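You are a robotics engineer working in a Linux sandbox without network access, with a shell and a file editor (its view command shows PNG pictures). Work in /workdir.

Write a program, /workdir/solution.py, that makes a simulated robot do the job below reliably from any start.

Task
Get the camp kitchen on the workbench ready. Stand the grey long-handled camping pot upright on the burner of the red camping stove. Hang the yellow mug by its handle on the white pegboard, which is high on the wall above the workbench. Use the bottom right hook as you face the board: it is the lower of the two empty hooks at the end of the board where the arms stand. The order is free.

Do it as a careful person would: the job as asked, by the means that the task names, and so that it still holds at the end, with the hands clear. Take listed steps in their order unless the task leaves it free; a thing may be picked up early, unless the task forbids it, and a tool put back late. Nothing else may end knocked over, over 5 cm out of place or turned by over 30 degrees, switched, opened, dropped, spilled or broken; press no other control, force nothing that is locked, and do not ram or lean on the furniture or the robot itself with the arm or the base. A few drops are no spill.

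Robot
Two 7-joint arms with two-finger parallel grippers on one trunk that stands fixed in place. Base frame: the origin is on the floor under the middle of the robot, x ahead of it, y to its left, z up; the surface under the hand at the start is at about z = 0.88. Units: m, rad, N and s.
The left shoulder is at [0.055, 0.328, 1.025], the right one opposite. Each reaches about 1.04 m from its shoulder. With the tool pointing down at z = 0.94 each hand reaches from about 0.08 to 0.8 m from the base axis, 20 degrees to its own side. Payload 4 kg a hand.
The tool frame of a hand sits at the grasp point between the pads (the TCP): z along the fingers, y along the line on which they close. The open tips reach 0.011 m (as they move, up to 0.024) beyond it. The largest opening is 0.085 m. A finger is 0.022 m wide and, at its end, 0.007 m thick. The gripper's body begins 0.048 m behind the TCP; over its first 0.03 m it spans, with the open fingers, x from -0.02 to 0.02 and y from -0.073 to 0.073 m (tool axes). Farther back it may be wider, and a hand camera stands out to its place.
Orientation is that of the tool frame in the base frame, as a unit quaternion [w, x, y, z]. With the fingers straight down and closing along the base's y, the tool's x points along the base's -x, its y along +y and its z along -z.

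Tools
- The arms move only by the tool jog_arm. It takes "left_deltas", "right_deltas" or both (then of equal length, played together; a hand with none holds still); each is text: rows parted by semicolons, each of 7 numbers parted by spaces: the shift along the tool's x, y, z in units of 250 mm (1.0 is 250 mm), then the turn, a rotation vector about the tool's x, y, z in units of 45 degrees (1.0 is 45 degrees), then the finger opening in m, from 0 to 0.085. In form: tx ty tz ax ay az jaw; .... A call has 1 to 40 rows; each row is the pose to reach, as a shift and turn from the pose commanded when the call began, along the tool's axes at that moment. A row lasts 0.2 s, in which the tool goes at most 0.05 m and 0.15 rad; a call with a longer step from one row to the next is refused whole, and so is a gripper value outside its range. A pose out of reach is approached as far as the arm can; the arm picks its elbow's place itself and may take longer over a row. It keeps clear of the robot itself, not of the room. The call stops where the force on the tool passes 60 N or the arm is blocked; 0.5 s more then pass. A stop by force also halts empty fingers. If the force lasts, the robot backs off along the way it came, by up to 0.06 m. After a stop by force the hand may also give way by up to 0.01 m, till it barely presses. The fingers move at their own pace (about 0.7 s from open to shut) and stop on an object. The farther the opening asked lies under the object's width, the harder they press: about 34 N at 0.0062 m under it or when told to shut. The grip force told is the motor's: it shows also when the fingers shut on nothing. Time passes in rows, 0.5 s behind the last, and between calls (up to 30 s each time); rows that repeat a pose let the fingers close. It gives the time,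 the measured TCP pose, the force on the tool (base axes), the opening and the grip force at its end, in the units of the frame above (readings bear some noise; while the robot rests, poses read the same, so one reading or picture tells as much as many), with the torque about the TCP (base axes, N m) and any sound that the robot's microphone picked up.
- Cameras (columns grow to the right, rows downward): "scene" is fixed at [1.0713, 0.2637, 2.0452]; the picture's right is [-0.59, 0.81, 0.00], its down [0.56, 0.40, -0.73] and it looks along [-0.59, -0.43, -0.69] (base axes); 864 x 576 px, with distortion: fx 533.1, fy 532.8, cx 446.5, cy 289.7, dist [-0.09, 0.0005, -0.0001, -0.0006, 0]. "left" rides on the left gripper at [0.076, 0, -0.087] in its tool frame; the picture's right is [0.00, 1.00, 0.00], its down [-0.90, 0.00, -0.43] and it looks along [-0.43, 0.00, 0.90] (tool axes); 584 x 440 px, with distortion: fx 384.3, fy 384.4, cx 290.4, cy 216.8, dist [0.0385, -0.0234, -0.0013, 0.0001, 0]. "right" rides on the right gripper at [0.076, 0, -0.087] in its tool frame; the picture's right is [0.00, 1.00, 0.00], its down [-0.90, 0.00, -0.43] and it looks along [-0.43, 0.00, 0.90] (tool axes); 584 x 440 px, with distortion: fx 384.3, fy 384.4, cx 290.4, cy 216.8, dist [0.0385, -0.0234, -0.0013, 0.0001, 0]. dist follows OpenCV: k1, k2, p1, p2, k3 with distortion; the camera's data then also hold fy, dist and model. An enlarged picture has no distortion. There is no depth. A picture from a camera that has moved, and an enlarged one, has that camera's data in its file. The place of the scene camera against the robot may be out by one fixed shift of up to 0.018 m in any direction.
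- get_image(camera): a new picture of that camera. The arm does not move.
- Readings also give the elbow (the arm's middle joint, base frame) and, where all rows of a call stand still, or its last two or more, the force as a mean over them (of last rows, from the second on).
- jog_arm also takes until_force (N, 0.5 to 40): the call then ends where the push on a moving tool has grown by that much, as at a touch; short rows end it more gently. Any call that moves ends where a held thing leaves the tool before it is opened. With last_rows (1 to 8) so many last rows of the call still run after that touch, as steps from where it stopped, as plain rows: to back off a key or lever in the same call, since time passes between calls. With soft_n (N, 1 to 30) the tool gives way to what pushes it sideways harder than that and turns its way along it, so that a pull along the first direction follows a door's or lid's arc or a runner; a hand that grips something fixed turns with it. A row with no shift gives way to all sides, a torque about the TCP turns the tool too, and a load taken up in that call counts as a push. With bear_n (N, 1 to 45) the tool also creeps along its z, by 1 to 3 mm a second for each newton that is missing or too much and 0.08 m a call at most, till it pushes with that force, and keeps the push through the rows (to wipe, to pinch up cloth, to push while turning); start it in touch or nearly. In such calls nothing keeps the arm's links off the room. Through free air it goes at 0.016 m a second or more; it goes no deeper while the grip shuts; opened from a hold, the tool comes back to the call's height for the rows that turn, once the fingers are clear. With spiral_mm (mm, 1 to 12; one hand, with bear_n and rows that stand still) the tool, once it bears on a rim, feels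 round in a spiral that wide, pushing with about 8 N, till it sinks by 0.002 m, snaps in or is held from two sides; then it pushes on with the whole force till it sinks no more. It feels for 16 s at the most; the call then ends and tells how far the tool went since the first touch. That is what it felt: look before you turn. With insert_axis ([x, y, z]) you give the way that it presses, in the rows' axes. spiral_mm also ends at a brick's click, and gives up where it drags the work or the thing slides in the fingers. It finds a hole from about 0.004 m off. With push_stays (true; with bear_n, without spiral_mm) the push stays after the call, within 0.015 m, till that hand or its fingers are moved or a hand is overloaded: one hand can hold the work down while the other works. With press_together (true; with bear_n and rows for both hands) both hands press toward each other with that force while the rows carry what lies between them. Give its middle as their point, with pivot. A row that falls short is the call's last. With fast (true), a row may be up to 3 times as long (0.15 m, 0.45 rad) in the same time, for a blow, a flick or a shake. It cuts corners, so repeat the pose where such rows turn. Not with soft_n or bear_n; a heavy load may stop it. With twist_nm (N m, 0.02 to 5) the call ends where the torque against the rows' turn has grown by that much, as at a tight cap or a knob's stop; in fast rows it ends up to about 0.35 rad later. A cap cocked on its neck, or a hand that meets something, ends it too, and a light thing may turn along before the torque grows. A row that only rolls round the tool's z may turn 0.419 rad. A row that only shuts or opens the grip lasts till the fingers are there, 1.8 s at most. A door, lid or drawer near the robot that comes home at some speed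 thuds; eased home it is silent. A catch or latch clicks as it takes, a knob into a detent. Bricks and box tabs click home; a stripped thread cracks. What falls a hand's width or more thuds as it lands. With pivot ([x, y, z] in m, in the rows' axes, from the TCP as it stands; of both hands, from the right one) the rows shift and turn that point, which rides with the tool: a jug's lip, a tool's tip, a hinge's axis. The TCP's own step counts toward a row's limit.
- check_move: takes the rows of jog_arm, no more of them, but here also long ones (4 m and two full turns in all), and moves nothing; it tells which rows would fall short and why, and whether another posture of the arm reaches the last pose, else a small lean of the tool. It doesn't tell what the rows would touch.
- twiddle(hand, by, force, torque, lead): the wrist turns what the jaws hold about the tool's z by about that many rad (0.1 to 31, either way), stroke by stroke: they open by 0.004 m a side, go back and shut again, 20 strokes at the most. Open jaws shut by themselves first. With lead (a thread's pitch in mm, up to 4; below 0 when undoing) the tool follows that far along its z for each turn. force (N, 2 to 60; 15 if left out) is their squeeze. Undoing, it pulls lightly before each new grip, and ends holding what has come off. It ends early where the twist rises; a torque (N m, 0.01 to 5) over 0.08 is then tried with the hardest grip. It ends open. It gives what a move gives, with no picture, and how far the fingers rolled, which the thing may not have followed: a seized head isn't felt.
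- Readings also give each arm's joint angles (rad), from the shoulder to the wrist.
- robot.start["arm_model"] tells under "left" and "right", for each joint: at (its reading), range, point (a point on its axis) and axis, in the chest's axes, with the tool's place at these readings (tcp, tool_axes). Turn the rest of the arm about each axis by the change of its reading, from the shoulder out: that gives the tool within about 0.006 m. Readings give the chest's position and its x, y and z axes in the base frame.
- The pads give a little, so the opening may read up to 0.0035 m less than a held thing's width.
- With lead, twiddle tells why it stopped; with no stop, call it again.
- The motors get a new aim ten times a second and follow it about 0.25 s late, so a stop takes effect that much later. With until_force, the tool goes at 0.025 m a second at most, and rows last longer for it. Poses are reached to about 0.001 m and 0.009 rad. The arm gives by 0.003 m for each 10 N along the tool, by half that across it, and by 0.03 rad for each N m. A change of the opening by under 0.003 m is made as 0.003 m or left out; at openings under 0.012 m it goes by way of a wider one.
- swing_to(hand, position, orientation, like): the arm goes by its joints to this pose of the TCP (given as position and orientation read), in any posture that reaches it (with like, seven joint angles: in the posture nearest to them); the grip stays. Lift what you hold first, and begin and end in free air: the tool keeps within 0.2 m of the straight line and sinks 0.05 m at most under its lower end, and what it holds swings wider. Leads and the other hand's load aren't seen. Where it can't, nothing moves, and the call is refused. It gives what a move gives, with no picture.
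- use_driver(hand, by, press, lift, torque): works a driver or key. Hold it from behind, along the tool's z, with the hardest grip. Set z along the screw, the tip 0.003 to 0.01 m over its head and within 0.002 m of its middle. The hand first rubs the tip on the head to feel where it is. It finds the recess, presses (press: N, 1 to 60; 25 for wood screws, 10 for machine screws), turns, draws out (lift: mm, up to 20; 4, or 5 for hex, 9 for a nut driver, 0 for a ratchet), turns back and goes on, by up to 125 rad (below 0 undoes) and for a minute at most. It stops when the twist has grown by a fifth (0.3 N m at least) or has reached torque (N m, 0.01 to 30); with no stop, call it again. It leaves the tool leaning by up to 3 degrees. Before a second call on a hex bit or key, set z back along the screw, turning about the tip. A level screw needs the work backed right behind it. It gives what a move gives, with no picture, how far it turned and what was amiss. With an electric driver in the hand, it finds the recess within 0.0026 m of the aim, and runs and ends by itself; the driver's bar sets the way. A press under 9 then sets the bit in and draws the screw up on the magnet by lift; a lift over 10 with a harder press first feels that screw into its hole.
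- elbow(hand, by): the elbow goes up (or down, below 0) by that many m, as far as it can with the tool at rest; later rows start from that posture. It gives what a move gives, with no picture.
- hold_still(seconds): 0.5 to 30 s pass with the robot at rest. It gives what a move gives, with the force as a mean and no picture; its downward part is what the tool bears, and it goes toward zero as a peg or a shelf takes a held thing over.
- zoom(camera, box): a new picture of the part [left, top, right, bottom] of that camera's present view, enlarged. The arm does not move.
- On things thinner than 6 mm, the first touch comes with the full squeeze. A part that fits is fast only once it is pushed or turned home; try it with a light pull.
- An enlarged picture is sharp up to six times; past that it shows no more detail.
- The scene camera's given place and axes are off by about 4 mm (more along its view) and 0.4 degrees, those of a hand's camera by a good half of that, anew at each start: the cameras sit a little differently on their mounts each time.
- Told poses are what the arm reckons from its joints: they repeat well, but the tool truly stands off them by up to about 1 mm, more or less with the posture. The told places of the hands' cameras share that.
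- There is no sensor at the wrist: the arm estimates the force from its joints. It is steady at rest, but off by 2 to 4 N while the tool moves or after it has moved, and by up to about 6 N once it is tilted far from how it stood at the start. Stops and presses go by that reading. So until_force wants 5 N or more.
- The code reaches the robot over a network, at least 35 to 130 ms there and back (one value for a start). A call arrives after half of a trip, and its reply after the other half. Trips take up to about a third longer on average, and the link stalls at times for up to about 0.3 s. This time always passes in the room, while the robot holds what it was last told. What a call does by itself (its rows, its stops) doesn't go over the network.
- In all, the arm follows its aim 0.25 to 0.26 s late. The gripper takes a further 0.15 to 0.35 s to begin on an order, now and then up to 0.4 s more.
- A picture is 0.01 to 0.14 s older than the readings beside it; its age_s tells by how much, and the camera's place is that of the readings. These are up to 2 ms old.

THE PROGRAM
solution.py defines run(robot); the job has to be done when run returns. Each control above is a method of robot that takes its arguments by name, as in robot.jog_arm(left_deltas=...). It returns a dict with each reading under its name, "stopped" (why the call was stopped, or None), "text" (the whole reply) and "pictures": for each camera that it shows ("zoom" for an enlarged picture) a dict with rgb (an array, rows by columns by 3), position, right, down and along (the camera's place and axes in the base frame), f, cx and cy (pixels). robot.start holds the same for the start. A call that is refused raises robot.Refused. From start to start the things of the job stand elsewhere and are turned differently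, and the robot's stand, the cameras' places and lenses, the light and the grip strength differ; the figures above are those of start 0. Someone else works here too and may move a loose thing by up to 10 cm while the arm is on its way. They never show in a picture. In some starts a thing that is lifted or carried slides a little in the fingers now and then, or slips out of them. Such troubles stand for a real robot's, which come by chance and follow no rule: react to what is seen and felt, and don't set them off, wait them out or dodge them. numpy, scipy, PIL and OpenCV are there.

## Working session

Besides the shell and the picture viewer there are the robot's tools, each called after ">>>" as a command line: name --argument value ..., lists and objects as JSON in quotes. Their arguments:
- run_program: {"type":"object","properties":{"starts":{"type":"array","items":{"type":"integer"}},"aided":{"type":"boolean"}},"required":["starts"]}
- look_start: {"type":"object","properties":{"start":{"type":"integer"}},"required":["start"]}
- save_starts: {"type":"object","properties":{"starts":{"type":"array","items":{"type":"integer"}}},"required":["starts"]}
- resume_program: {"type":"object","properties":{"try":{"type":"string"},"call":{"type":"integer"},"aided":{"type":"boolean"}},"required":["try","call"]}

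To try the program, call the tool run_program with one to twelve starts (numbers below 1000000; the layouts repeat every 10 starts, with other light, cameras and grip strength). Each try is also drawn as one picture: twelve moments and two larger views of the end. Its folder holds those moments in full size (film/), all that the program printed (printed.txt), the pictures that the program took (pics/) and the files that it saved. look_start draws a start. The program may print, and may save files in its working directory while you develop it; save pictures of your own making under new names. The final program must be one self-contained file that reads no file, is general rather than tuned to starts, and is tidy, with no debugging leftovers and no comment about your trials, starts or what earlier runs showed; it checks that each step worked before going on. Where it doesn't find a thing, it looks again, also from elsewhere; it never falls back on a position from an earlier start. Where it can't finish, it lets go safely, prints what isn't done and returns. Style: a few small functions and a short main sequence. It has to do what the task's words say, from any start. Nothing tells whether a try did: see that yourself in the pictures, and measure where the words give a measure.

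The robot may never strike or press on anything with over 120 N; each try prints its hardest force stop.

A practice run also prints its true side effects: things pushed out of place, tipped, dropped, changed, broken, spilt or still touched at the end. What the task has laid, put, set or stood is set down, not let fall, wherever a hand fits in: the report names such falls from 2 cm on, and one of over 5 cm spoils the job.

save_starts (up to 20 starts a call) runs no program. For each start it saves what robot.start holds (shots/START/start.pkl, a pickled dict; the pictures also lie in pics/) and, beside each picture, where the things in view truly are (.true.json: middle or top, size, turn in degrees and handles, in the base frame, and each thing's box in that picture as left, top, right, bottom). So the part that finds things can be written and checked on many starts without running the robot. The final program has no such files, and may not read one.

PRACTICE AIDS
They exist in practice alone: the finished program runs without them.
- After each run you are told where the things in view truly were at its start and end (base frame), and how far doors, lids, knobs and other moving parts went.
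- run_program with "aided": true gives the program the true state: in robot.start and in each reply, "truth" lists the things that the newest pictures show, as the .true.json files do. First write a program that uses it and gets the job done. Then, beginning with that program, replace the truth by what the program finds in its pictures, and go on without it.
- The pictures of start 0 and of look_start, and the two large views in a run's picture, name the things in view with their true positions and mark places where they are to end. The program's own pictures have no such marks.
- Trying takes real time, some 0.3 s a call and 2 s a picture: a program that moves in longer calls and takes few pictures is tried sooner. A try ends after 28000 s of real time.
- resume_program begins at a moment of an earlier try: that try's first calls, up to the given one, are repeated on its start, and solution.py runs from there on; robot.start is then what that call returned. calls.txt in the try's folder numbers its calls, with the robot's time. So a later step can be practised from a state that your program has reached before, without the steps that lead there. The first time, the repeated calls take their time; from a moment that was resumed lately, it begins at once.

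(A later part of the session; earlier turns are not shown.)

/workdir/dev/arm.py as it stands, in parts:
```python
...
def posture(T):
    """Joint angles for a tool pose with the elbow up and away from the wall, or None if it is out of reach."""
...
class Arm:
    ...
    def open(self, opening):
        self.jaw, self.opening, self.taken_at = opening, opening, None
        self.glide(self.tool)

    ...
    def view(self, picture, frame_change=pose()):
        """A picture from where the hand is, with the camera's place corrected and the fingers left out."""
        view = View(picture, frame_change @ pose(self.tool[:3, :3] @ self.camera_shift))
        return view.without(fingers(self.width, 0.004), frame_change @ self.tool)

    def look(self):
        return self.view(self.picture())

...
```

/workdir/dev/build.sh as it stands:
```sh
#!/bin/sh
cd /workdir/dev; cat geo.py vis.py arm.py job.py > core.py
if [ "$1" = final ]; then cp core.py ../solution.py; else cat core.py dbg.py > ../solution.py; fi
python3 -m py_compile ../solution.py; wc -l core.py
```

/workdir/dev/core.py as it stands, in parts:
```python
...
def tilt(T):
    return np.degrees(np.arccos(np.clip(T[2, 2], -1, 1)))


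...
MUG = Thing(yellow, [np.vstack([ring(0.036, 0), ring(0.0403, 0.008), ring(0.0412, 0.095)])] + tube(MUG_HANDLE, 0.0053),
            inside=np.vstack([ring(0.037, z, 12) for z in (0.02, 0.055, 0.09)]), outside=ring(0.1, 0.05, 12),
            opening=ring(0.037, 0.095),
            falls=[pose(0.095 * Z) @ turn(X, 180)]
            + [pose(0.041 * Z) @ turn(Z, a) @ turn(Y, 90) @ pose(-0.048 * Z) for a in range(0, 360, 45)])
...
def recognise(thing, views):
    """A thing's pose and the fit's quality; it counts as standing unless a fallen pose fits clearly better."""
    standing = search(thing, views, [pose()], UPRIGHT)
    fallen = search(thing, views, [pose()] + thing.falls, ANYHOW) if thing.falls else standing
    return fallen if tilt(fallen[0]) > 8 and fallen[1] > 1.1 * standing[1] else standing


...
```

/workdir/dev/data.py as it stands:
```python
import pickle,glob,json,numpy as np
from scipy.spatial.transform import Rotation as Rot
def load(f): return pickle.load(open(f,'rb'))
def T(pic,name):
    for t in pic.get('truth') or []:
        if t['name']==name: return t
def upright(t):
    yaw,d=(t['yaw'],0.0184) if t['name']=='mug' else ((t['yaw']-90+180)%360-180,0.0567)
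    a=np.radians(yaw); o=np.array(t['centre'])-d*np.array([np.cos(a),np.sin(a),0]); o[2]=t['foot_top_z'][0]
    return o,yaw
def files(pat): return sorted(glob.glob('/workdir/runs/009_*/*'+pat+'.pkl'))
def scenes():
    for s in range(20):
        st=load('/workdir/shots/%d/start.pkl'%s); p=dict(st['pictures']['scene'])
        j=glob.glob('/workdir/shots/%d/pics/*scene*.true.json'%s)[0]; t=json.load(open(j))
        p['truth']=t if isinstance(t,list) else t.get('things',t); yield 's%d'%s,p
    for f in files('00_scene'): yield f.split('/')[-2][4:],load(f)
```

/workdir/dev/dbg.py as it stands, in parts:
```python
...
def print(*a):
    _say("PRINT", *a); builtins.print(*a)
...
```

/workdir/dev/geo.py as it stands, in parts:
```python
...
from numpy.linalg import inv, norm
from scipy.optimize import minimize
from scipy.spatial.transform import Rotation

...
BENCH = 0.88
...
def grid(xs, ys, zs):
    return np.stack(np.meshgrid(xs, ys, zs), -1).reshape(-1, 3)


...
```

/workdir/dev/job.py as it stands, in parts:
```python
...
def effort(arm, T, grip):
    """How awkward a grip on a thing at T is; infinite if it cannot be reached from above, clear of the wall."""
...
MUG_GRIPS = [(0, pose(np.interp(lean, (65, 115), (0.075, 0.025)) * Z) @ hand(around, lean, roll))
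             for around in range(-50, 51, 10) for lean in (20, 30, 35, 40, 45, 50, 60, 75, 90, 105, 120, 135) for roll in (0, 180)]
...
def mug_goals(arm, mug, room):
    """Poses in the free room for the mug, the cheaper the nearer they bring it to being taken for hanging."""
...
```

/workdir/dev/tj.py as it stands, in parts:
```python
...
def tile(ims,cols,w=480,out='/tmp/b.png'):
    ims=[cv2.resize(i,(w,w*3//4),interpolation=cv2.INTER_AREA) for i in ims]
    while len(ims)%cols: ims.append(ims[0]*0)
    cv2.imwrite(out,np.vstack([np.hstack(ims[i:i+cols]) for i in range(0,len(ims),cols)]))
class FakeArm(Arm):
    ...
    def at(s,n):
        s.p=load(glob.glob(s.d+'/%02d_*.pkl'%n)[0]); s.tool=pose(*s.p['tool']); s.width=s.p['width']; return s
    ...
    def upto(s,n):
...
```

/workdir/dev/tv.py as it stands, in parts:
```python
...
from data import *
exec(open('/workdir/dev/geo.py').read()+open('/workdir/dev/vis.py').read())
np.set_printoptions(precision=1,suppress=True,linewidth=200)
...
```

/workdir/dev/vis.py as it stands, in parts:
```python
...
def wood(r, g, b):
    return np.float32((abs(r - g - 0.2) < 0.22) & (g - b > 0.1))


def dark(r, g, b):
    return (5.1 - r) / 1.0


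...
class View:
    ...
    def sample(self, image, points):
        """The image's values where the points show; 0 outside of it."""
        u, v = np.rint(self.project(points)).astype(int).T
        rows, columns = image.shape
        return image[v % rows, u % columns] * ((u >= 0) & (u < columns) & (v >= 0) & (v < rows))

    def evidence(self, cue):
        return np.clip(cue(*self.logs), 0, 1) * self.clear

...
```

>>> run_program --starts '[22,27,33,37,41,42]' --aided true

```text
start 22: the program ran to its end; ended at 502 s after 184 calls; force stops 0; side effects: none; picture: runs/019_start22/film.png
truly, at the start (base frame, m): camping pot middle [0.424, -0.17, 0.923], turned 110.0 degrees; butane table stove trivet top [0.515, -0.46, 0.983], turned 180.0 degrees; mug middle [0.78, -0.189, 0.936], turned -90.0 degrees; bottom right pegboard hook top [0.632, -0.621, 1.553], turned 180.0 degrees; butane table stove knob middle [0.355, -0.321, 0.918], turned to 0.0 degrees (shut 0.0, open 180.0); butane canister middle [0.353, -0.46, 0.922], turned 180.0 degrees; butane table stove canister lock middle [0.333, -0.522, 0.936], slid to 0.0 (shut 0.0, open 0.016); butane table stove middle [0.47, -0.46, 0.931], turned 180.0 degrees; empty seltzer can middle [0.58, -0.21, 0.941], turned -20.0 degrees; chalk drawer middle [0.384, -0.612, 1.278], slid to 0.0 (shut 0.0, open 0.105); felt pads drawer middle [0.281, -0.612, 1.278], slid to 0.0 (shut 0.0, open 0.105); empty seltzer can middle [0.58, -0.13, 0.941], turned -90.0 degrees; eyelets drawer middle [0.384, -0.612, 1.346], slid to 0.0 (shut 0.0, open 0.105); rivets drawer middle [0.281, -0.612, 1.346], slid to 0.0 (shut 0.0, open 0.105); shims drawer middle [0.178, -0.612, 1.278], slid to 0.0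 (shut 0.0, open 0.105); can crusher lever middle [0.731, -0.379, 1.231], turned to 88.0 degrees (shut 0.0, open 88.0)
truly, at the end (base frame, m): camping pot middle [0.49, -0.406, 1.026], turned -160.0 degrees; butane table stove trivet top [0.515, -0.46, 0.983], turned 180.0 degrees; mug middle [0.622, -0.21, 0.911], turned -85.0 degrees; bottom right pegboard hook top [0.632, -0.621, 1.553], turned 180.0 degrees; chalk drawer middle [0.384, -0.612, 1.278], slid to 0.0 (shut 0.0, open 0.105); felt pads drawer middle [0.281, -0.612, 1.278], slid to 0.0 (shut 0.0, open 0.105); eyelets drawer middle [0.384, -0.612, 1.346], slid to 0.0 (shut 0.0, open 0.105); rivets drawer middle [0.281, -0.612, 1.346], slid to 0.0 (shut 0.0, open 0.105); fuses drawer middle [0.384, -0.612, 1.414], slid to 0.0 (shut 0.0, open 0.105); butane table stove knob middle [0.355, -0.321, 0.918], turned to 0.0 degrees (shut 0.0, open 180.0); butane canister middle [0.353, -0.46, 0.922], turned 180.0 degrees; shims drawer middle [0.178, -0.612, 1.278], slid to 0.0 (shut 0.0, open 0.105); wire nuts drawer middle [0.281, -0.612, 1.414], slid to 0.0 (shut 0.0, open 0.105); butane table stove canister lock middle [0.333, -0.522, 0.936], slid to 0.0 (shut 0.0, open 0.016); butane table stove middle [0.47, -0.46, 0.931], turned 180.0 degrees; cotters drawer middle [0.178, -0.612, 1.346], slid to 0.0 (shut 0.0, open 0.105)
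truly, parts that move: butane table stove knob turns from 0 (shut) to 180 (open) degrees: 0 at the start, 0 to 0 on the way, 0 at the end; butane table stove canister lock slides from 0 (shut) to 16 (open) mm: 0 at the start, 0 to 0 on the way, 0 at the end; chalk drawer slides from 0 (shut) to 105 (open) mm: 0 at the start, 0 to 0 on the way, 0 at the end; felt pads drawer slides from 0 (shut) to 105 (open) mm: 0 at the start, 0 to 0 on the way, 0 at the end; eyelets drawer slides from 0 (shut) to 105 (open) mm: 0 at the start, 0 to 0 on the way, 0 at the end; rivets drawer slides from 0 (shut) to 105 (open) mm: 0 at the start, 0 to 0 on the way, 0 at the end; shims drawer slides from 0 (shut) to 105 (open) mm: 0 at the start, 0 to 0 on the way, 0 at the end; can crusher lever turns from 0 (shut) to 88 (open) degrees: 88 at the start, 88 to 88 on the way, 88 at the end
Setback, hanging the mug: it slipped out of the fingers
Setback, hanging the mug: it is not where it was
Setback, hanging the mug: it is not where it was
Setback, hanging the mug: something is in the hand's way
Setback, hanging the mug: something is in the hand's way
Setback, hanging the mug: something is in the hand's way
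Setback, hanging the mug: it is not where it was
Setback, hanging the mug: it is not where it was
Setback, hanging the mug: it is not where it was
Setback, hanging the mug: something is in the hand's way
NOT DONE, hanging the mug: too many tries went wrong

start 27: the program ran to its end; ended at 253 s after 112 calls; force stops 0; side effects: none; picture: runs/019_start27/film.png
truly, at the start (base frame, m): camping pot middle [0.474, -0.17, 0.923], turned 110.0 degrees; butane table stove trivet top [0.565, -0.46, 0.983], turned 180.0 degrees; mug middle [0.83, -0.189, 0.936], turned -90.0 degrees; bottom right pegboard hook top [0.682, -0.621, 1.553], turned 180.0 degrees; butane table stove knob middle [0.405, -0.321, 0.918], turned to 0.0 degrees (shut 0.0, open 180.0); butane canister middle [0.403, -0.46, 0.922], turned 180.0 degrees; butane table stove canister lock middle [0.383, -0.522, 0.936], slid to 0.0 (shut 0.0, open 0.016); butane table stove middle [0.52, -0.46, 0.931], turned 180.0 degrees; felt pads drawer middle [0.331, -0.612, 1.278], slid to 0.0 (shut 0.0, open 0.105); chalk drawer middle [0.434, -0.612, 1.278], slid to 0.0 (shut 0.0, open 0.105); empty seltzer can middle [0.63, -0.21, 0.941], turned -20.0 degrees; shims drawer middle [0.228, -0.612, 1.278], slid to 0.0 (shut 0.0, open 0.105); rivets drawer middle [0.331, -0.612, 1.346], slid to 0.0 (shut 0.0, open 0.105); eyelets drawer middle [0.434, -0.612, 1.346], slid to 0.0 (shut 0.0, open 0.105); empty seltzer can middle [0.63, -0.13, 0.941], turned -90.0 degrees; cotters drawer middle [0.228, -0.612, 1.346], slid to 0.0 (shut 0.0, open 0.105)
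truly, at the end (base frame, m): camping pot middle [0.542, -0.404, 1.026], turned -160.0 degrees; butane table stove trivet top [0.565, -0.46, 0.983], turned 180.0 degrees; mug middle [0.687, -0.615, 1.509], turned -54.0 degrees; bottom right pegboard hook top [0.682, -0.621, 1.553], turned 180.0 degrees; chalk drawer middle [0.434, -0.612, 1.278], slid to 0.0 (shut 0.0, open 0.105); eyelets drawer middle [0.434, -0.612, 1.346], slid to 0.0 (shut 0.0, open 0.105); felt pads drawer middle [0.331, -0.612, 1.278], slid to 0.0 (shut 0.0, open 0.105); rivets drawer middle [0.331, -0.612, 1.346], slid to 0.0 (shut 0.0, open 0.105); fuses drawer middle [0.434, -0.612, 1.414], slid to 0.0 (shut 0.0, open 0.105); wire nuts drawer middle [0.331, -0.612, 1.414], slid to 0.0 (shut 0.0, open 0.105); shims drawer middle [0.228, -0.612, 1.278], slid to 0.0 (shut 0.0, open 0.105); butane table stove knob middle [0.405, -0.321, 0.918], turned to 0.0 degrees (shut 0.0, open 180.0); butane canister middle [0.403, -0.46, 0.922], turned 180.0 degrees; can crusher lever middle [0.781, -0.379, 1.231], turned to 88.0 degrees (shut 0.0, open 88.0); butane table stove canister lock middle [0.383, -0.522, 0.936], slid to 0.0 (shut 0.0, open 0.016); cotters drawer middle [0.228, -0.612, 1.346], slid to 0.0 (shut 0.0, open 0.105)
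truly, parts that move: butane table stove knob turns from 0 (shut) to 180 (open) degrees: 0 at the start, 0 to 0 on the way, 0 at the end; butane table stove canister lock slides from 0 (shut) to 16 (open) mm: 0 at the start, 0 to 0 on the way, 0 at the end; felt pads drawer slides from 0 (shut) to 105 (open) mm: 0 at the start, 0 to 0 on the way, 0 at the end; chalk drawer slides from 0 (shut) to 105 (open) mm: 0 at the start, 0 to 0 on the way, 0 at the end; shims drawer slides from 0 (shut) to 105 (open) mm: 0 at the start, 0 to 0 on the way, 0 at the end; rivets drawer slides from 0 (shut) to 105 (open) mm: 0 at the start, 0 to 0 on the way, 0 at the end; eyelets drawer slides from 0 (shut) to 105 (open) mm: 0 at the start, 0 to 0 on the way, 0 at the end; cotters drawer slides from 0 (shut) to 105 (open) mm: 0 at the start, 0 to 0 on the way, 0 at the end

start 33: the program ran to its end; ended at 327 s after 140 calls; force stops 0; side effects: none; picture: runs/019_start33/film.png
truly, at the start (base frame, m): camping pot middle [0.474, -0.12, 0.923], turned 110.0 degrees; butane table stove trivet top [0.565, -0.41, 0.983], turned 180.0 degrees; mug middle [0.83, -0.139, 0.936], turned -90.0 degrees; bottom right pegboard hook top [0.682, -0.571, 1.553], turned 180.0 degrees; butane table stove knob middle [0.405, -0.271, 0.918], turned to 0.0 degrees (shut 0.0, open 180.0); butane canister middle [0.403, -0.41, 0.922], turned 180.0 degrees; butane table stove canister lock middle [0.383, -0.472, 0.936], slid to 0.0 (shut 0.0, open 0.016); felt pads drawer middle [0.331, -0.562, 1.278], slid to 0.0 (shut 0.0, open 0.105); chalk drawer middle [0.434, -0.562, 1.278], slid to 0.0 (shut 0.0, open 0.105); butane table stove middle [0.52, -0.41, 0.931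], turned 180.0 degrees; shims drawer middle [0.228, -0.562, 1.278], slid to 0.0 (shut 0.0, open 0.105); rivets drawer middle [0.331, -0.562, 1.346], slid to 0.0 (shut 0.0, open 0.105); eyelets drawer middle [0.434, -0.562, 1.346], slid to 0.0 (shut 0.0, open 0.105); cotters drawer middle [0.228, -0.562, 1.346], slid to 0.0 (shut 0.0, open 0.105); empty seltzer can middle [0.63, -0.16, 0.941], turned -20.0 degrees; wire nuts drawer middle [0.331, -0.562, 1.414], slid to 0.0 (shut 0.0, open 0.105)
truly, at the end (base frame, m): camping pot middle [0.54, -0.354, 1.026], turned -160.0 degrees; butane table stove trivet top [0.565, -0.41, 0.983], turned -180.0 degrees; mug middle [0.371, -0.224, 0.927], turned -51.0 degrees; bottom right pegboard hook top [0.682, -0.571, 1.553], turned 180.0 degrees; can crusher lever middle [0.781, -0.329, 1.231], turned to 88.0 degrees (shut 0.0, open 88.0); chalk drawer middle [0.434, -0.562, 1.278], slid to 0.0 (shut 0.0, open 0.105); eyelets drawer middle [0.434, -0.562, 1.346], slid to 0.0 (shut 0.0, open 0.105); fuses drawer middle [0.434, -0.562, 1.414], slid to 0.0 (shut 0.0, open 0.105); felt pads drawer middle [0.331, -0.562, 1.278], slid to 0.0 (shut 0.0, open 0.105); rivets drawer middle [0.331, -0.562, 1.346], slid to 0.0 (shut 0.0, open 0.105); can crusher ram middle [0.8, -0.25, 1.108], slid to 0.115 (shut 0.0, open 0.115); screws drawer middle [0.434, -0.562, 1.482], slid to 0.0 (shut 0.0, open 0.105); wire nuts drawer middle [0.331, -0.562, 1.414], slid to 0.0 (shut 0.0, open 0.105); butane table stove middle [0.52, -0.41, 0.931], turned -180.0 degrees; braces drawer middle [0.434, -0.562, 1.55], slid to 0.0 (shut 0.0, open 0.105); anchors drawer middle [0.331, -0.562, 1.482], slid to 0.0 (shut 0.0, open 0.105)
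truly, parts that move: butane table stove knob turns from 0 (shut) to 180 (open) degrees: 0 at the start, 0 to 0.4 on the way, 0.4 at the end; butane table stove canister lock slides from 0 (shut) to 16 (open) mm: 0 at the start, 0 to 0 on the way, 0 at the end; felt pads drawer slides from 0 (shut) to 105 (open) mm: 0 at the start, 0 to 0 on the way, 0 at the end; chalk drawer slides from 0 (shut) to 105 (open) mm: 0 at the start, 0 to 0 on the way, 0 at the end; shims drawer slides from 0 (shut) to 105 (open) mm: 0 at the start, 0 to 0 on the way, 0 at the end; rivets drawer slides from 0 (shut) to 105 (open) mm: 0 at the start, 0 to 0 on the way, 0 at the end; eyelets drawer slides from 0 (shut) to 105 (open) mm: 0 at the start, 0 to 0 on the way, 0 at the end; cotters drawer slides from 0 (shut) to 105 (open) mm: 0 at the start, 0 to 0 on the way, 0 at the end
Setback, hanging the mug: it slipped out of the fingers
Setback, hanging the mug: it slipped out of the fingers
Setback, hanging the mug: it slipped out of the fingers
NOT DONE, hanging the mug: it is out of reach

start 37: the program ran to its end; ended at 315 s after 137 calls; force stops 0; side effects: none; picture: runs/019_start37/film.png
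truly, at the start (base frame, m): camping pot middle [0.474, -0.17, 0.923], turned 110.0 degrees; butane table stove trivet top [0.565, -0.46, 0.983], turned 180.0 degrees; mug middle [0.83, -0.189, 0.936], turned -90.0 degrees; bottom right pegboard hook top [0.682, -0.621, 1.553], turned 180.0 degrees; butane table stove knob middle [0.405, -0.321, 0.918], turned to 0.0 degrees (shut 0.0, open 180.0); butane canister middle [0.403, -0.46, 0.922], turned 180.0 degrees; butane table stove canister lock middle [0.383, -0.522, 0.936], slid to 0.0 (shut 0.0, open 0.016); butane table stove middle [0.52, -0.46, 0.931], turned 180.0 degrees; felt pads drawer middle [0.331, -0.612, 1.278], slid to 0.0 (shut 0.0, open 0.105); chalk drawer middle [0.434, -0.612, 1.278], slid to 0.0 (shut 0.0, open 0.105); empty seltzer can middle [0.63, -0.21, 0.941], turned -20.0 degrees; shims drawer middle [0.228, -0.612, 1.278], slid to 0.0 (shut 0.0, open 0.105); rivets drawer middle [0.331, -0.612, 1.346], slid to 0.0 (shut 0.0, open 0.105); eyelets drawer middle [0.434, -0.612, 1.346], slid to 0.0 (shut 0.0, open 0.105); empty seltzer can middle [0.63, -0.13, 0.941], turned -90.0 degrees; cotters drawer middle [0.228, -0.612, 1.346], slid to 0.0 (shut 0.0, open 0.105)
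truly, at the end (base frame, m): camping pot middle [0.532, -0.411, 1.026], turned -140.0 degrees; butane table stove trivet top [0.565, -0.46, 0.983], turned 180.0 degrees; mug middle [0.687, -0.613, 1.509], turned 4.0 degrees; bottom right pegboard hook top [0.682, -0.621, 1.553], turned 180.0 degrees; chalk drawer middle [0.434, -0.612, 1.278], slid to 0.0 (shut 0.0, open 0.105); eyelets drawer middle [0.434, -0.612, 1.346], slid to 0.0 (shut 0.0, open 0.105); felt pads drawer middle [0.331, -0.612, 1.278], slid to 0.0 (shut 0.0, open 0.105); rivets drawer middle [0.331, -0.612, 1.346], slid to 0.0 (shut 0.0, open 0.105); fuses drawer middle [0.434, -0.612, 1.414], slid to 0.0 (shut 0.0, open 0.105); butane table stove knob middle [0.405, -0.321, 0.918], turned to 0.0 degrees (shut 0.0, open 180.0); butane canister middle [0.403, -0.46, 0.922], turned 180.0 degrees; wire nuts drawer middle [0.331, -0.612, 1.414], slid to 0.0 (shut 0.0, open 0.105); can crusher lever middle [0.781, -0.379, 1.231], turned to 88.0 degrees (shut 0.0, open 88.0); shims drawer middle [0.228, -0.612, 1.278], slid to 0.0 (shut 0.0, open 0.105); butane table stove middle [0.52, -0.46, 0.931], turned 180.0 degrees; butane table stove canister lock middle [0.383, -0.522, 0.936], slid to 0.0 (shut 0.0, open 0.016)
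truly, parts that move: butane table stove knob turns from 0 (shut) to 180 (open) degrees: 0 at the start, 0 to 0 on the way, 0 at the end; butane table stove canister lock slides from 0 (shut) to 16 (open) mm: 0 at the start, 0 to 0 on the way, 0 at the end; felt pads drawer slides from 0 (shut) to 105 (open) mm: 0 at the start, 0 to 0 on the way, 0 at the end; chalk drawer slides from 0 (shut) to 105 (open) mm: 0 at the start, 0 to 0 on the way, 0 at the end; shims drawer slides from 0 (shut) to 105 (open) mm: 0 at the start, 0 to 0 on the way, 0 at the end; rivets drawer slides from 0 (shut) to 105 (open) mm: 0 at the start, 0 to 0 on the way, 0 at the end; eyelets drawer slides from 0 (shut) to 105 (open) mm: 0 at the start, 0 to 0 on the way, 0 at the end; cotters drawer slides from 0 (shut) to 105 (open) mm: 0 at the start, 0 to 0 on the way, 0 at the end
Setback, standing the pot on the burner: it is not where it was
Setback, hanging the mug: it is not where it was

start 41: the program ran to its end; ended at 298 s after 136 calls; force stops 0; side effects: none; picture: runs/019_start41/film.png
truly, at the start (base frame, m): camping pot middle [0.424, -0.12, 0.923], turned 110.0 degrees; butane table stove trivet top [0.515, -0.41, 0.983], turned 180.0 degrees; mug middle [0.78, -0.139, 0.936], turned -90.0 degrees; bottom right pegboard hook top [0.632, -0.571, 1.553], turned 180.0 degrees; butane table stove knob middle [0.355, -0.271, 0.918], turned to 0.0 degrees (shut 0.0, open 180.0); butane canister middle [0.353, -0.41, 0.922], turned 180.0 degrees; butane table stove canister lock middle [0.333, -0.472, 0.936], slid to 0.0 (shut 0.0, open 0.016); butane table stove middle [0.47, -0.41, 0.931], turned 180.0 degrees; chalk drawer middle [0.384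, -0.562, 1.278], slid to 0.0 (shut 0.0, open 0.105); felt pads drawer middle [0.281, -0.562, 1.278], slid to 0.0 (shut 0.0, open 0.105); eyelets drawer middle [0.384, -0.562, 1.346], slid to 0.0 (shut 0.0, open 0.105); rivets drawer middle [0.281, -0.562, 1.346], slid to 0.0 (shut 0.0, open 0.105); empty seltzer can middle [0.58, -0.16, 0.941], turned -20.0 degrees; shims drawer middle [0.178, -0.562, 1.278], slid to 0.0 (shut 0.0, open 0.105); fuses drawer middle [0.384, -0.562, 1.414], slid to 0.0 (shut 0.0, open 0.105); cotters drawer middle [0.178, -0.562, 1.346], slid to 0.0 (shut 0.0, open 0.105)
truly, at the end (base frame, m): camping pot middle [0.458, -0.397, 1.026], turned -100.0 degrees; butane table stove trivet top [0.515, -0.41, 0.983], turned 180.0 degrees; mug middle [0.637, -0.565, 1.509], turned -50.0 degrees; bottom right pegboard hook top [0.632, -0.571, 1.553], turned 180.0 degrees; chalk drawer middle [0.384, -0.562, 1.278], slid to 0.0 (shut 0.0, open 0.105); eyelets drawer middle [0.384, -0.562, 1.346], slid to 0.0 (shut 0.0, open 0.105); fuses drawer middle [0.384, -0.562, 1.414], slid to 0.0 (shut 0.0, open 0.105); felt pads drawer middle [0.281, -0.562, 1.278], slid to 0.0 (shut 0.0, open 0.105); rivets drawer middle [0.281, -0.562, 1.346], slid to 0.0 (shut 0.0, open 0.105); can crusher lever middle [0.731, -0.329, 1.231], turned to 88.0 degrees (shut 0.0, open 88.0); wire nuts drawer middle [0.281, -0.562, 1.414], slid to 0.0 (shut 0.0, open 0.105); screws drawer middle [0.384, -0.562, 1.482], slid to 0.0 (shut 0.0, open 0.105); shims drawer middle [0.178, -0.562, 1.278], slid to 0.0 (shut 0.0, open 0.105); anchors drawer middle [0.281, -0.562, 1.482], slid to 0.0 (shut 0.0, open 0.105); cotters drawer middle [0.178, -0.562, 1.346], slid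 to 0.0 (shut 0.0, open 0.105); butane table stove middle [0.47, -0.41, 0.931], turned 180.0 degrees
truly, parts that move: butane table stove knob turns from 0 (shut) to 180 (open) degrees: 0 at the start, 0 to 0 on the way, 0 at the end; butane table stove canister lock slides from 0 (shut) to 16 (open) mm: 0 at the start, 0 to 0 on the way, 0 at the end; chalk drawer slides from 0 (shut) to 105 (open) mm: 0 at the start, 0 to 0 on the way, 0 at the end; felt pads drawer slides from 0 (shut) to 105 (open) mm: 0 at the start, 0 to 0 on the way, 0 at the end; eyelets drawer slides from 0 (shut) to 105 (open) mm: 0 at the start, 0 to 0 on the way, 0 at the end; rivets drawer slides from 0 (shut) to 105 (open) mm: 0 at the start, 0 to 0 on the way, 0 at the end; shims drawer slides from 0 (shut) to 105 (open) mm: 0 at the start, 0 to 0 on the way, 0 at the end; fuses drawer slides from 0 (shut) to 105 (open) mm: 0 at the start, 0 to 0 on the way, 0 at the end
Setback, standing the pot on the burner: it slipped out of the fingers

start 42: the program ran to its end; ended at 286 s after 125 calls; force stops 0; side effects: none; picture: runs/019_start42/film.png
truly, at the start (base frame, m): camping pot middle [0.424, -0.17, 0.923], turned 110.0 degrees; butane table stove trivet top [0.515, -0.46, 0.983], turned 180.0 degrees; mug middle [0.78, -0.189, 0.936], turned -90.0 degrees; bottom right pegboard hook top [0.632, -0.621, 1.553], turned 180.0 degrees; butane table stove knob middle [0.355, -0.321, 0.918], turned to 0.0 degrees (shut 0.0, open 180.0); butane canister middle [0.353, -0.46, 0.922], turned 180.0 degrees; butane table stove canister lock middle [0.333, -0.522, 0.936], slid to 0.0 (shut 0.0, open 0.016); butane table stove middle [0.47, -0.46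, 0.931], turned 180.0 degrees; empty seltzer can middle [0.58, -0.21, 0.941], turned -20.0 degrees; chalk drawer middle [0.384, -0.612, 1.278], slid to 0.0 (shut 0.0, open 0.105); felt pads drawer middle [0.281, -0.612, 1.278], slid to 0.0 (shut 0.0, open 0.105); empty seltzer can middle [0.58, -0.13, 0.941], turned -90.0 degrees; eyelets drawer middle [0.384, -0.612, 1.346], slid to 0.0 (shut 0.0, open 0.105); rivets drawer middle [0.281, -0.612, 1.346], slid to 0.0 (shut 0.0, open 0.105); shims drawer middle [0.178, -0.612, 1.278], slid to 0.0 (shut 0.0, open 0.105); can crusher lever middle [0.731, -0.379, 1.231], turned to 88.0 degrees (shut 0.0, open 88.0)
truly, at the end (base frame, m): camping pot middle [0.492, -0.404, 1.026], turned -160.0 degrees; butane table stove trivet top [0.515, -0.46, 0.983], turned 180.0 degrees; mug middle [0.638, -0.61, 1.51], turned -1.0 degrees; bottom right pegboard hook top [0.632, -0.621, 1.553], turned 180.0 degrees; chalk drawer middle [0.384, -0.612, 1.278], slid to 0.0 (shut 0.0, open 0.105); felt pads drawer middle [0.281, -0.612, 1.278], slid to 0.0 (shut 0.0, open 0.105); eyelets drawer middle [0.384, -0.612, 1.346], slid to 0.0 (shut 0.0, open 0.105); rivets drawer middle [0.281, -0.612, 1.346], slid to 0.0 (shut 0.0, open 0.105); fuses drawer middle [0.384, -0.612, 1.414], slid to 0.0 (shut 0.0, open 0.105); butane table stove knob middle [0.355, -0.321, 0.918], turned to 0.0 degrees (shut 0.0, open 180.0); butane canister middle [0.353, -0.46, 0.922], turned 180.0 degrees; shims drawer middle [0.178, -0.612, 1.278], slid to 0.0 (shut 0.0, open 0.105); wire nuts drawer middle [0.281, -0.612, 1.414], slid to 0.0 (shut 0.0, open 0.105); butane table stove canister lock middle [0.333, -0.522, 0.936], slid to 0.0 (shut 0.0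, open 0.016); butane table stove middle [0.47, -0.46, 0.931], turned 180.0 degrees; cotters drawer middle [0.178, -0.612, 1.346], slid to 0.0 (shut 0.0, open 0.105)
truly, parts that move: butane table stove knob turns from 0 (shut) to 180 (open) degrees: 0 at the start, 0 to 0 on the way, 0 at the end; butane table stove canister lock slides from 0 (shut) to 16 (open) mm: 0 at the start, 0 to 0 on the way, 0 at the end; chalk drawer slides from 0 (shut) to 105 (open) mm: 0 at the start, 0 to 0 on the way, 0 at the end; felt pads drawer slides from 0 (shut) to 105 (open) mm: 0 at the start, 0 to 0 on the way, 0 at the end; eyelets drawer slides from 0 (shut) to 105 (open) mm: 0 at the start, 0 to 0 on the way, 0 at the end; rivets drawer slides from 0 (shut) to 105 (open) mm: 0 at the start, 0 to 0 on the way, 0 at the end; shims drawer slides from 0 (shut) to 105 (open) mm: 0 at the start, 0 to 0 on the way, 0 at the end; can crusher lever turns from 0 (shut) to 88 (open) degrees: 88 at the start, 88 to 88 on the way, 88 at the end
Setback, hanging the mug: it is not where it was
```

```bash
cd /workdir; cat > dev/ev.sh <<'E'
#!/bin/sh
# lines just before each setback
for d in /workdir/runs/$1*; do echo "== $(basename $d)"; grep -B${2:-1} "PRINT" $d/log.txt | grep -v "^--" | sed 's/ F \[[^]]*\]//; s/ q \[[^]]*\]//; s/, /,/g; s/ w 0\./ w/; s/stopped in row//; s/(right hand)//; s/the force on the tool changed by as much as.*/touch/; s/the held thing left.*/left/; s/PRINT Setback,[a-z ]*: /  !! /; s/pot\[[0-9.,-]*,1.026\] y[0-9.-]* t0 //; s/^ *#/#/' | cut -c1-170 | head -${3:-40}; done
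E
sh dev/ev.sh 019 1 14
```

```text
== 019_start22
#64 t161 move_mug glide (0.6700 -0.1948 1.1216 y-39 t150) w0 e-0.12 mug[0.622,-0.21,0.911] y-85.0 t89 STOP  6 : left
  !! it slipped out of the fingers
refine in take -> (0.6682 -0.1868 0.9185 y-84 t89) 0.12
  !! it is not where it was
refine in take -> (0.5836 -0.1978 0.9193 y-89 t100) 0.38
  !! it is not where it was
refine in take -> (0.6668 -0.1893 0.9182 y-84 t88) 0.63
  !! something is in the hand's way
refine in take -> (0.6662 -0.1901 0.9188 y-85 t88) 0.52
  !! something is in the hand's way
refine in take -> (0.5690 -0.2000 0.9188 y-90 t100) 0.44
  !! something is in the hand's way
refine in take -> (0.6673 -0.1874 0.9195 y-84 t89) 0.21
  !! it is not where it was
== 019_start27
== 019_start33
#87 t200 hang_mug glide (0.4414 -0.1352 1.1122 y108 t120) w0053 e-0.01 mug[0.473,-0.146,0.93] y-17.0 t14 STOP  4 : left
  !! it slipped out of the fingers
#106 t246 hang_mug glide (0.4429 -0.1255 1.1204 y111 t120) w0049 e-0.00 mug[0.458,-0.155,0.929] y-43.0 t6 STOP  4 : left
  !! it slipped out of the fingers
#125 t293 move_mug glide (0.4358 -0.1400 1.1203 y98 t160) w0524 e-0.08 mug[0.357,-0.21,0.933] y-50.0 t89 STOP  6 : left
  !! it slipped out of the fingers
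recognise in locate -> (0.3944 -0.1820 0.9172 y-50 t89) 0.62
PRINT NOT DONE,hanging the mug: it is out of reach
== 019_start37
refine in take -> (0.4200 -0.1899 0.8753 y22 t0) 0.28
  !! it is not where it was
refine in take -> (0.8369 -0.1181 0.8880 y-88 t0) 0.06
  !! it is not where it was
== 019_start41
#37 t83 stand_pot glide (0.3865 -0.0919 1.0387 y29 t180) w0 e-0.14 pot[0.417,-0.093,0.923] y153.0 t0 mug[0.78,-0.139,0.936] y-90.0 t0 STOP  12 : left
  !! it slipped out of the fingers
== 019_start42
refine in take -> (0.7920 -0.1189 0.8871 y-89 t0) 0.07
  !! it is not where it was
```

```bash
cd /workdir; grep -n "locate look" runs/019_start33/log.txt | tail -n 3 | cut -c1-140; cat > dev/t16.py <<'E'
exec(open('/workdir/dev/tj.py').read())
def az(T): return 'az%.0f lean%.0f %s'%(np.degrees(np.arctan2(T[1,2],T[0,2])),180-tilt(T),'top' if T[2,0]>0 else 'below')
d='/workdir/runs/019_start33'; n=int(sys.argv[1]); a=FakeArm(d).upto(n)
mug,q=recognise(MUG,[a.at(n-1).look(),a.at(n).look()]); print(mug,q)
room=np.array([.421,-.14,.88])
E=[(effort(a,mug,g),g) for c,g in MUG_GRIPS]; E=[e for e in E if e[0]<np.inf]; print(len(E))
goals=mug_goals(a,mug,room)
for e,g in sorted(E,key=lambda e:e[0])[:8]:
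    print('%.1f'%e,az(mug@g),az(g),[(round(c),round(abs(posture(G@g)-posture(mug@g))[6],1)) for c,G in goals if effort(a,G,g)<np.inf][:10])
tile([cv2.cvtColor(a.at(k).p['rgb'],cv2.COLOR_RGB2BGR) for k in (n-1,n)],2)
E
python3 dev/t16.py $(ls runs/019_start33/*locate_look.pkl | sed 's/.*\///; s/_.*//' | sort -n | tail -n 3 | head -1)
```

```text
177:   #133 pic 41 locate look pot[0.54, -0.354, 1.026] y-160.0 t0 mug[0.371, -0.224, 0.927] y-51.0 t89
181:   #135 pic 42 locate look pot[0.54, -0.354, 1.026] y-160.0 t0 mug[0.371, -0.224, 0.927] y-51.0 t89
184:   #137 pic 43 locate look pot[0.54, -0.354, 1.026] y-160.0 t0 mug[0.371, -0.224, 0.927] y-51.0 t89
[[ 0.59 -0.23 -0.78  0.39]
 [-0.71  0.32 -0.63 -0.18]
 [ 0.39  0.92  0.03  0.92]
 [ 0.    0.    0.    1.  ]] 0.6161972128041674
0
```

View /tmp/b.png

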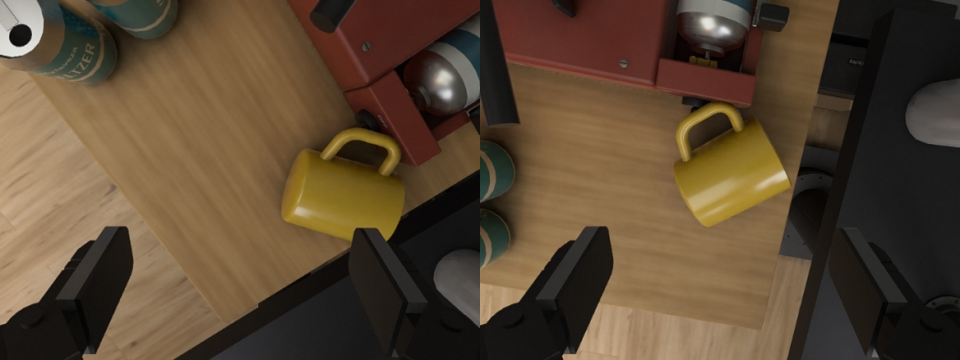

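```bash
cd /workdir; python3 - <<'E'
p='/workdir/dev/geo.py'; s=open(p).read()
s=s.replace('''from scipy.optimize import minimize
''','''from scipy.ndimage import distance_transform_edt, gaussian_filter1d
from scipy.optimize import minimize
from scipy.sparse import diags
from scipy.sparse.csgraph import dijkstra
''')
open(p,'w').write(s)
p='/workdir/dev/vis.py'; s=open(p).read()
s=s.replace('''def dark(''','''def wood_or_blue(r, g, b):
    return np.maximum(wood(r, g, b), (b - g > 0.2) & (g - r > 0.05))


def dark(''')
open(p,'w').write(s)
E
cat > dev/t17.py <<'E'
exec(open('/workdir/dev/tj.py').read())
CELL=0.002
def passage(views,start,end):
    xs, ys = np.arange(0.2, 1.0, CELL), np.arange(-0.6, max(start[1], end[1]) + 0.06, CELL)
    points = grid(xs, ys, [BENCH + 0.012])
    signs=[cv2.morphologyEx(view.evidence(wood_or_blue), cv2.MORPH_OPEN, np.ones((11, 11))) for view in views]
    free = np.max([view.sample(s, points) for view,s in zip(views,signs)], 0) > 0
    free |= norm(points - start, axis=1) < 0.08
    free=free.reshape(len(ys), len(xs)); free[[0,-1]]=0; free[:,[0,-1]]=0
    room = distance_transform_edt(free).ravel() * CELL
    cost = 1 + np.exp((0.06 - room) / 0.005)
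    steps = {1: 1, len(xs) - 1: 1.41, len(xs): 1, len(xs) + 1: 1.41}
    graph = diags([length * (cost[k:] + cost[:-k]) for k, length in steps.items()], list(steps))
    first, last = (norm(points - p, axis=1).argmin() for p in (start, end))
    _, onward = dijkstra(graph, directed=False, indices=last, return_predecessors=True)
    way = [first]
    while way[-1] != last: way.append(onward[way[-1]])
    im=np.uint8(free*120).ravel(); im[way]=255
    k=room[way].argmin(); print(points[way[k]],room[way[k]])
    return im.reshape(free.shape)[::-1]
ims=[]
for d,dx,dy in (('019_start41',0,0),('019_start42',0,-.05),('019_start33',.05,0),('019_start27',.05,-.05)):
    d='/workdir/runs/'+d; a=FakeArm(d)
    n=[int(f.split('/')[-1].split('_')[0]) for f in sorted(glob.glob(d+'/*_locate_look.pkl'))][:10]
    views=[a.at(k).look() for k in n]; o=np.array([dx,dy,0])
    im=passage(views,o+(.78,-.12,.888),o+(.41,-.139,.88)); ims.append(cv2.cvtColor(cv2.resize(im,(400,270)),cv2.COLOR_GRAY2BGR))
tile(ims,2,600)
E
sh dev/build.sh; time python3 dev/t17.py
```

```text
811 core.py
[ 0.43 -0.16  0.89] 0.0
[ 0.44 -0.19  0.89] 0.0
[ 0.46 -0.14  0.89] 0.0
[ 0.46 -0.19  0.89] 0.022627416997969524
real	0m1.506s
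user	0m1.412s
sys	0m0.237s
```

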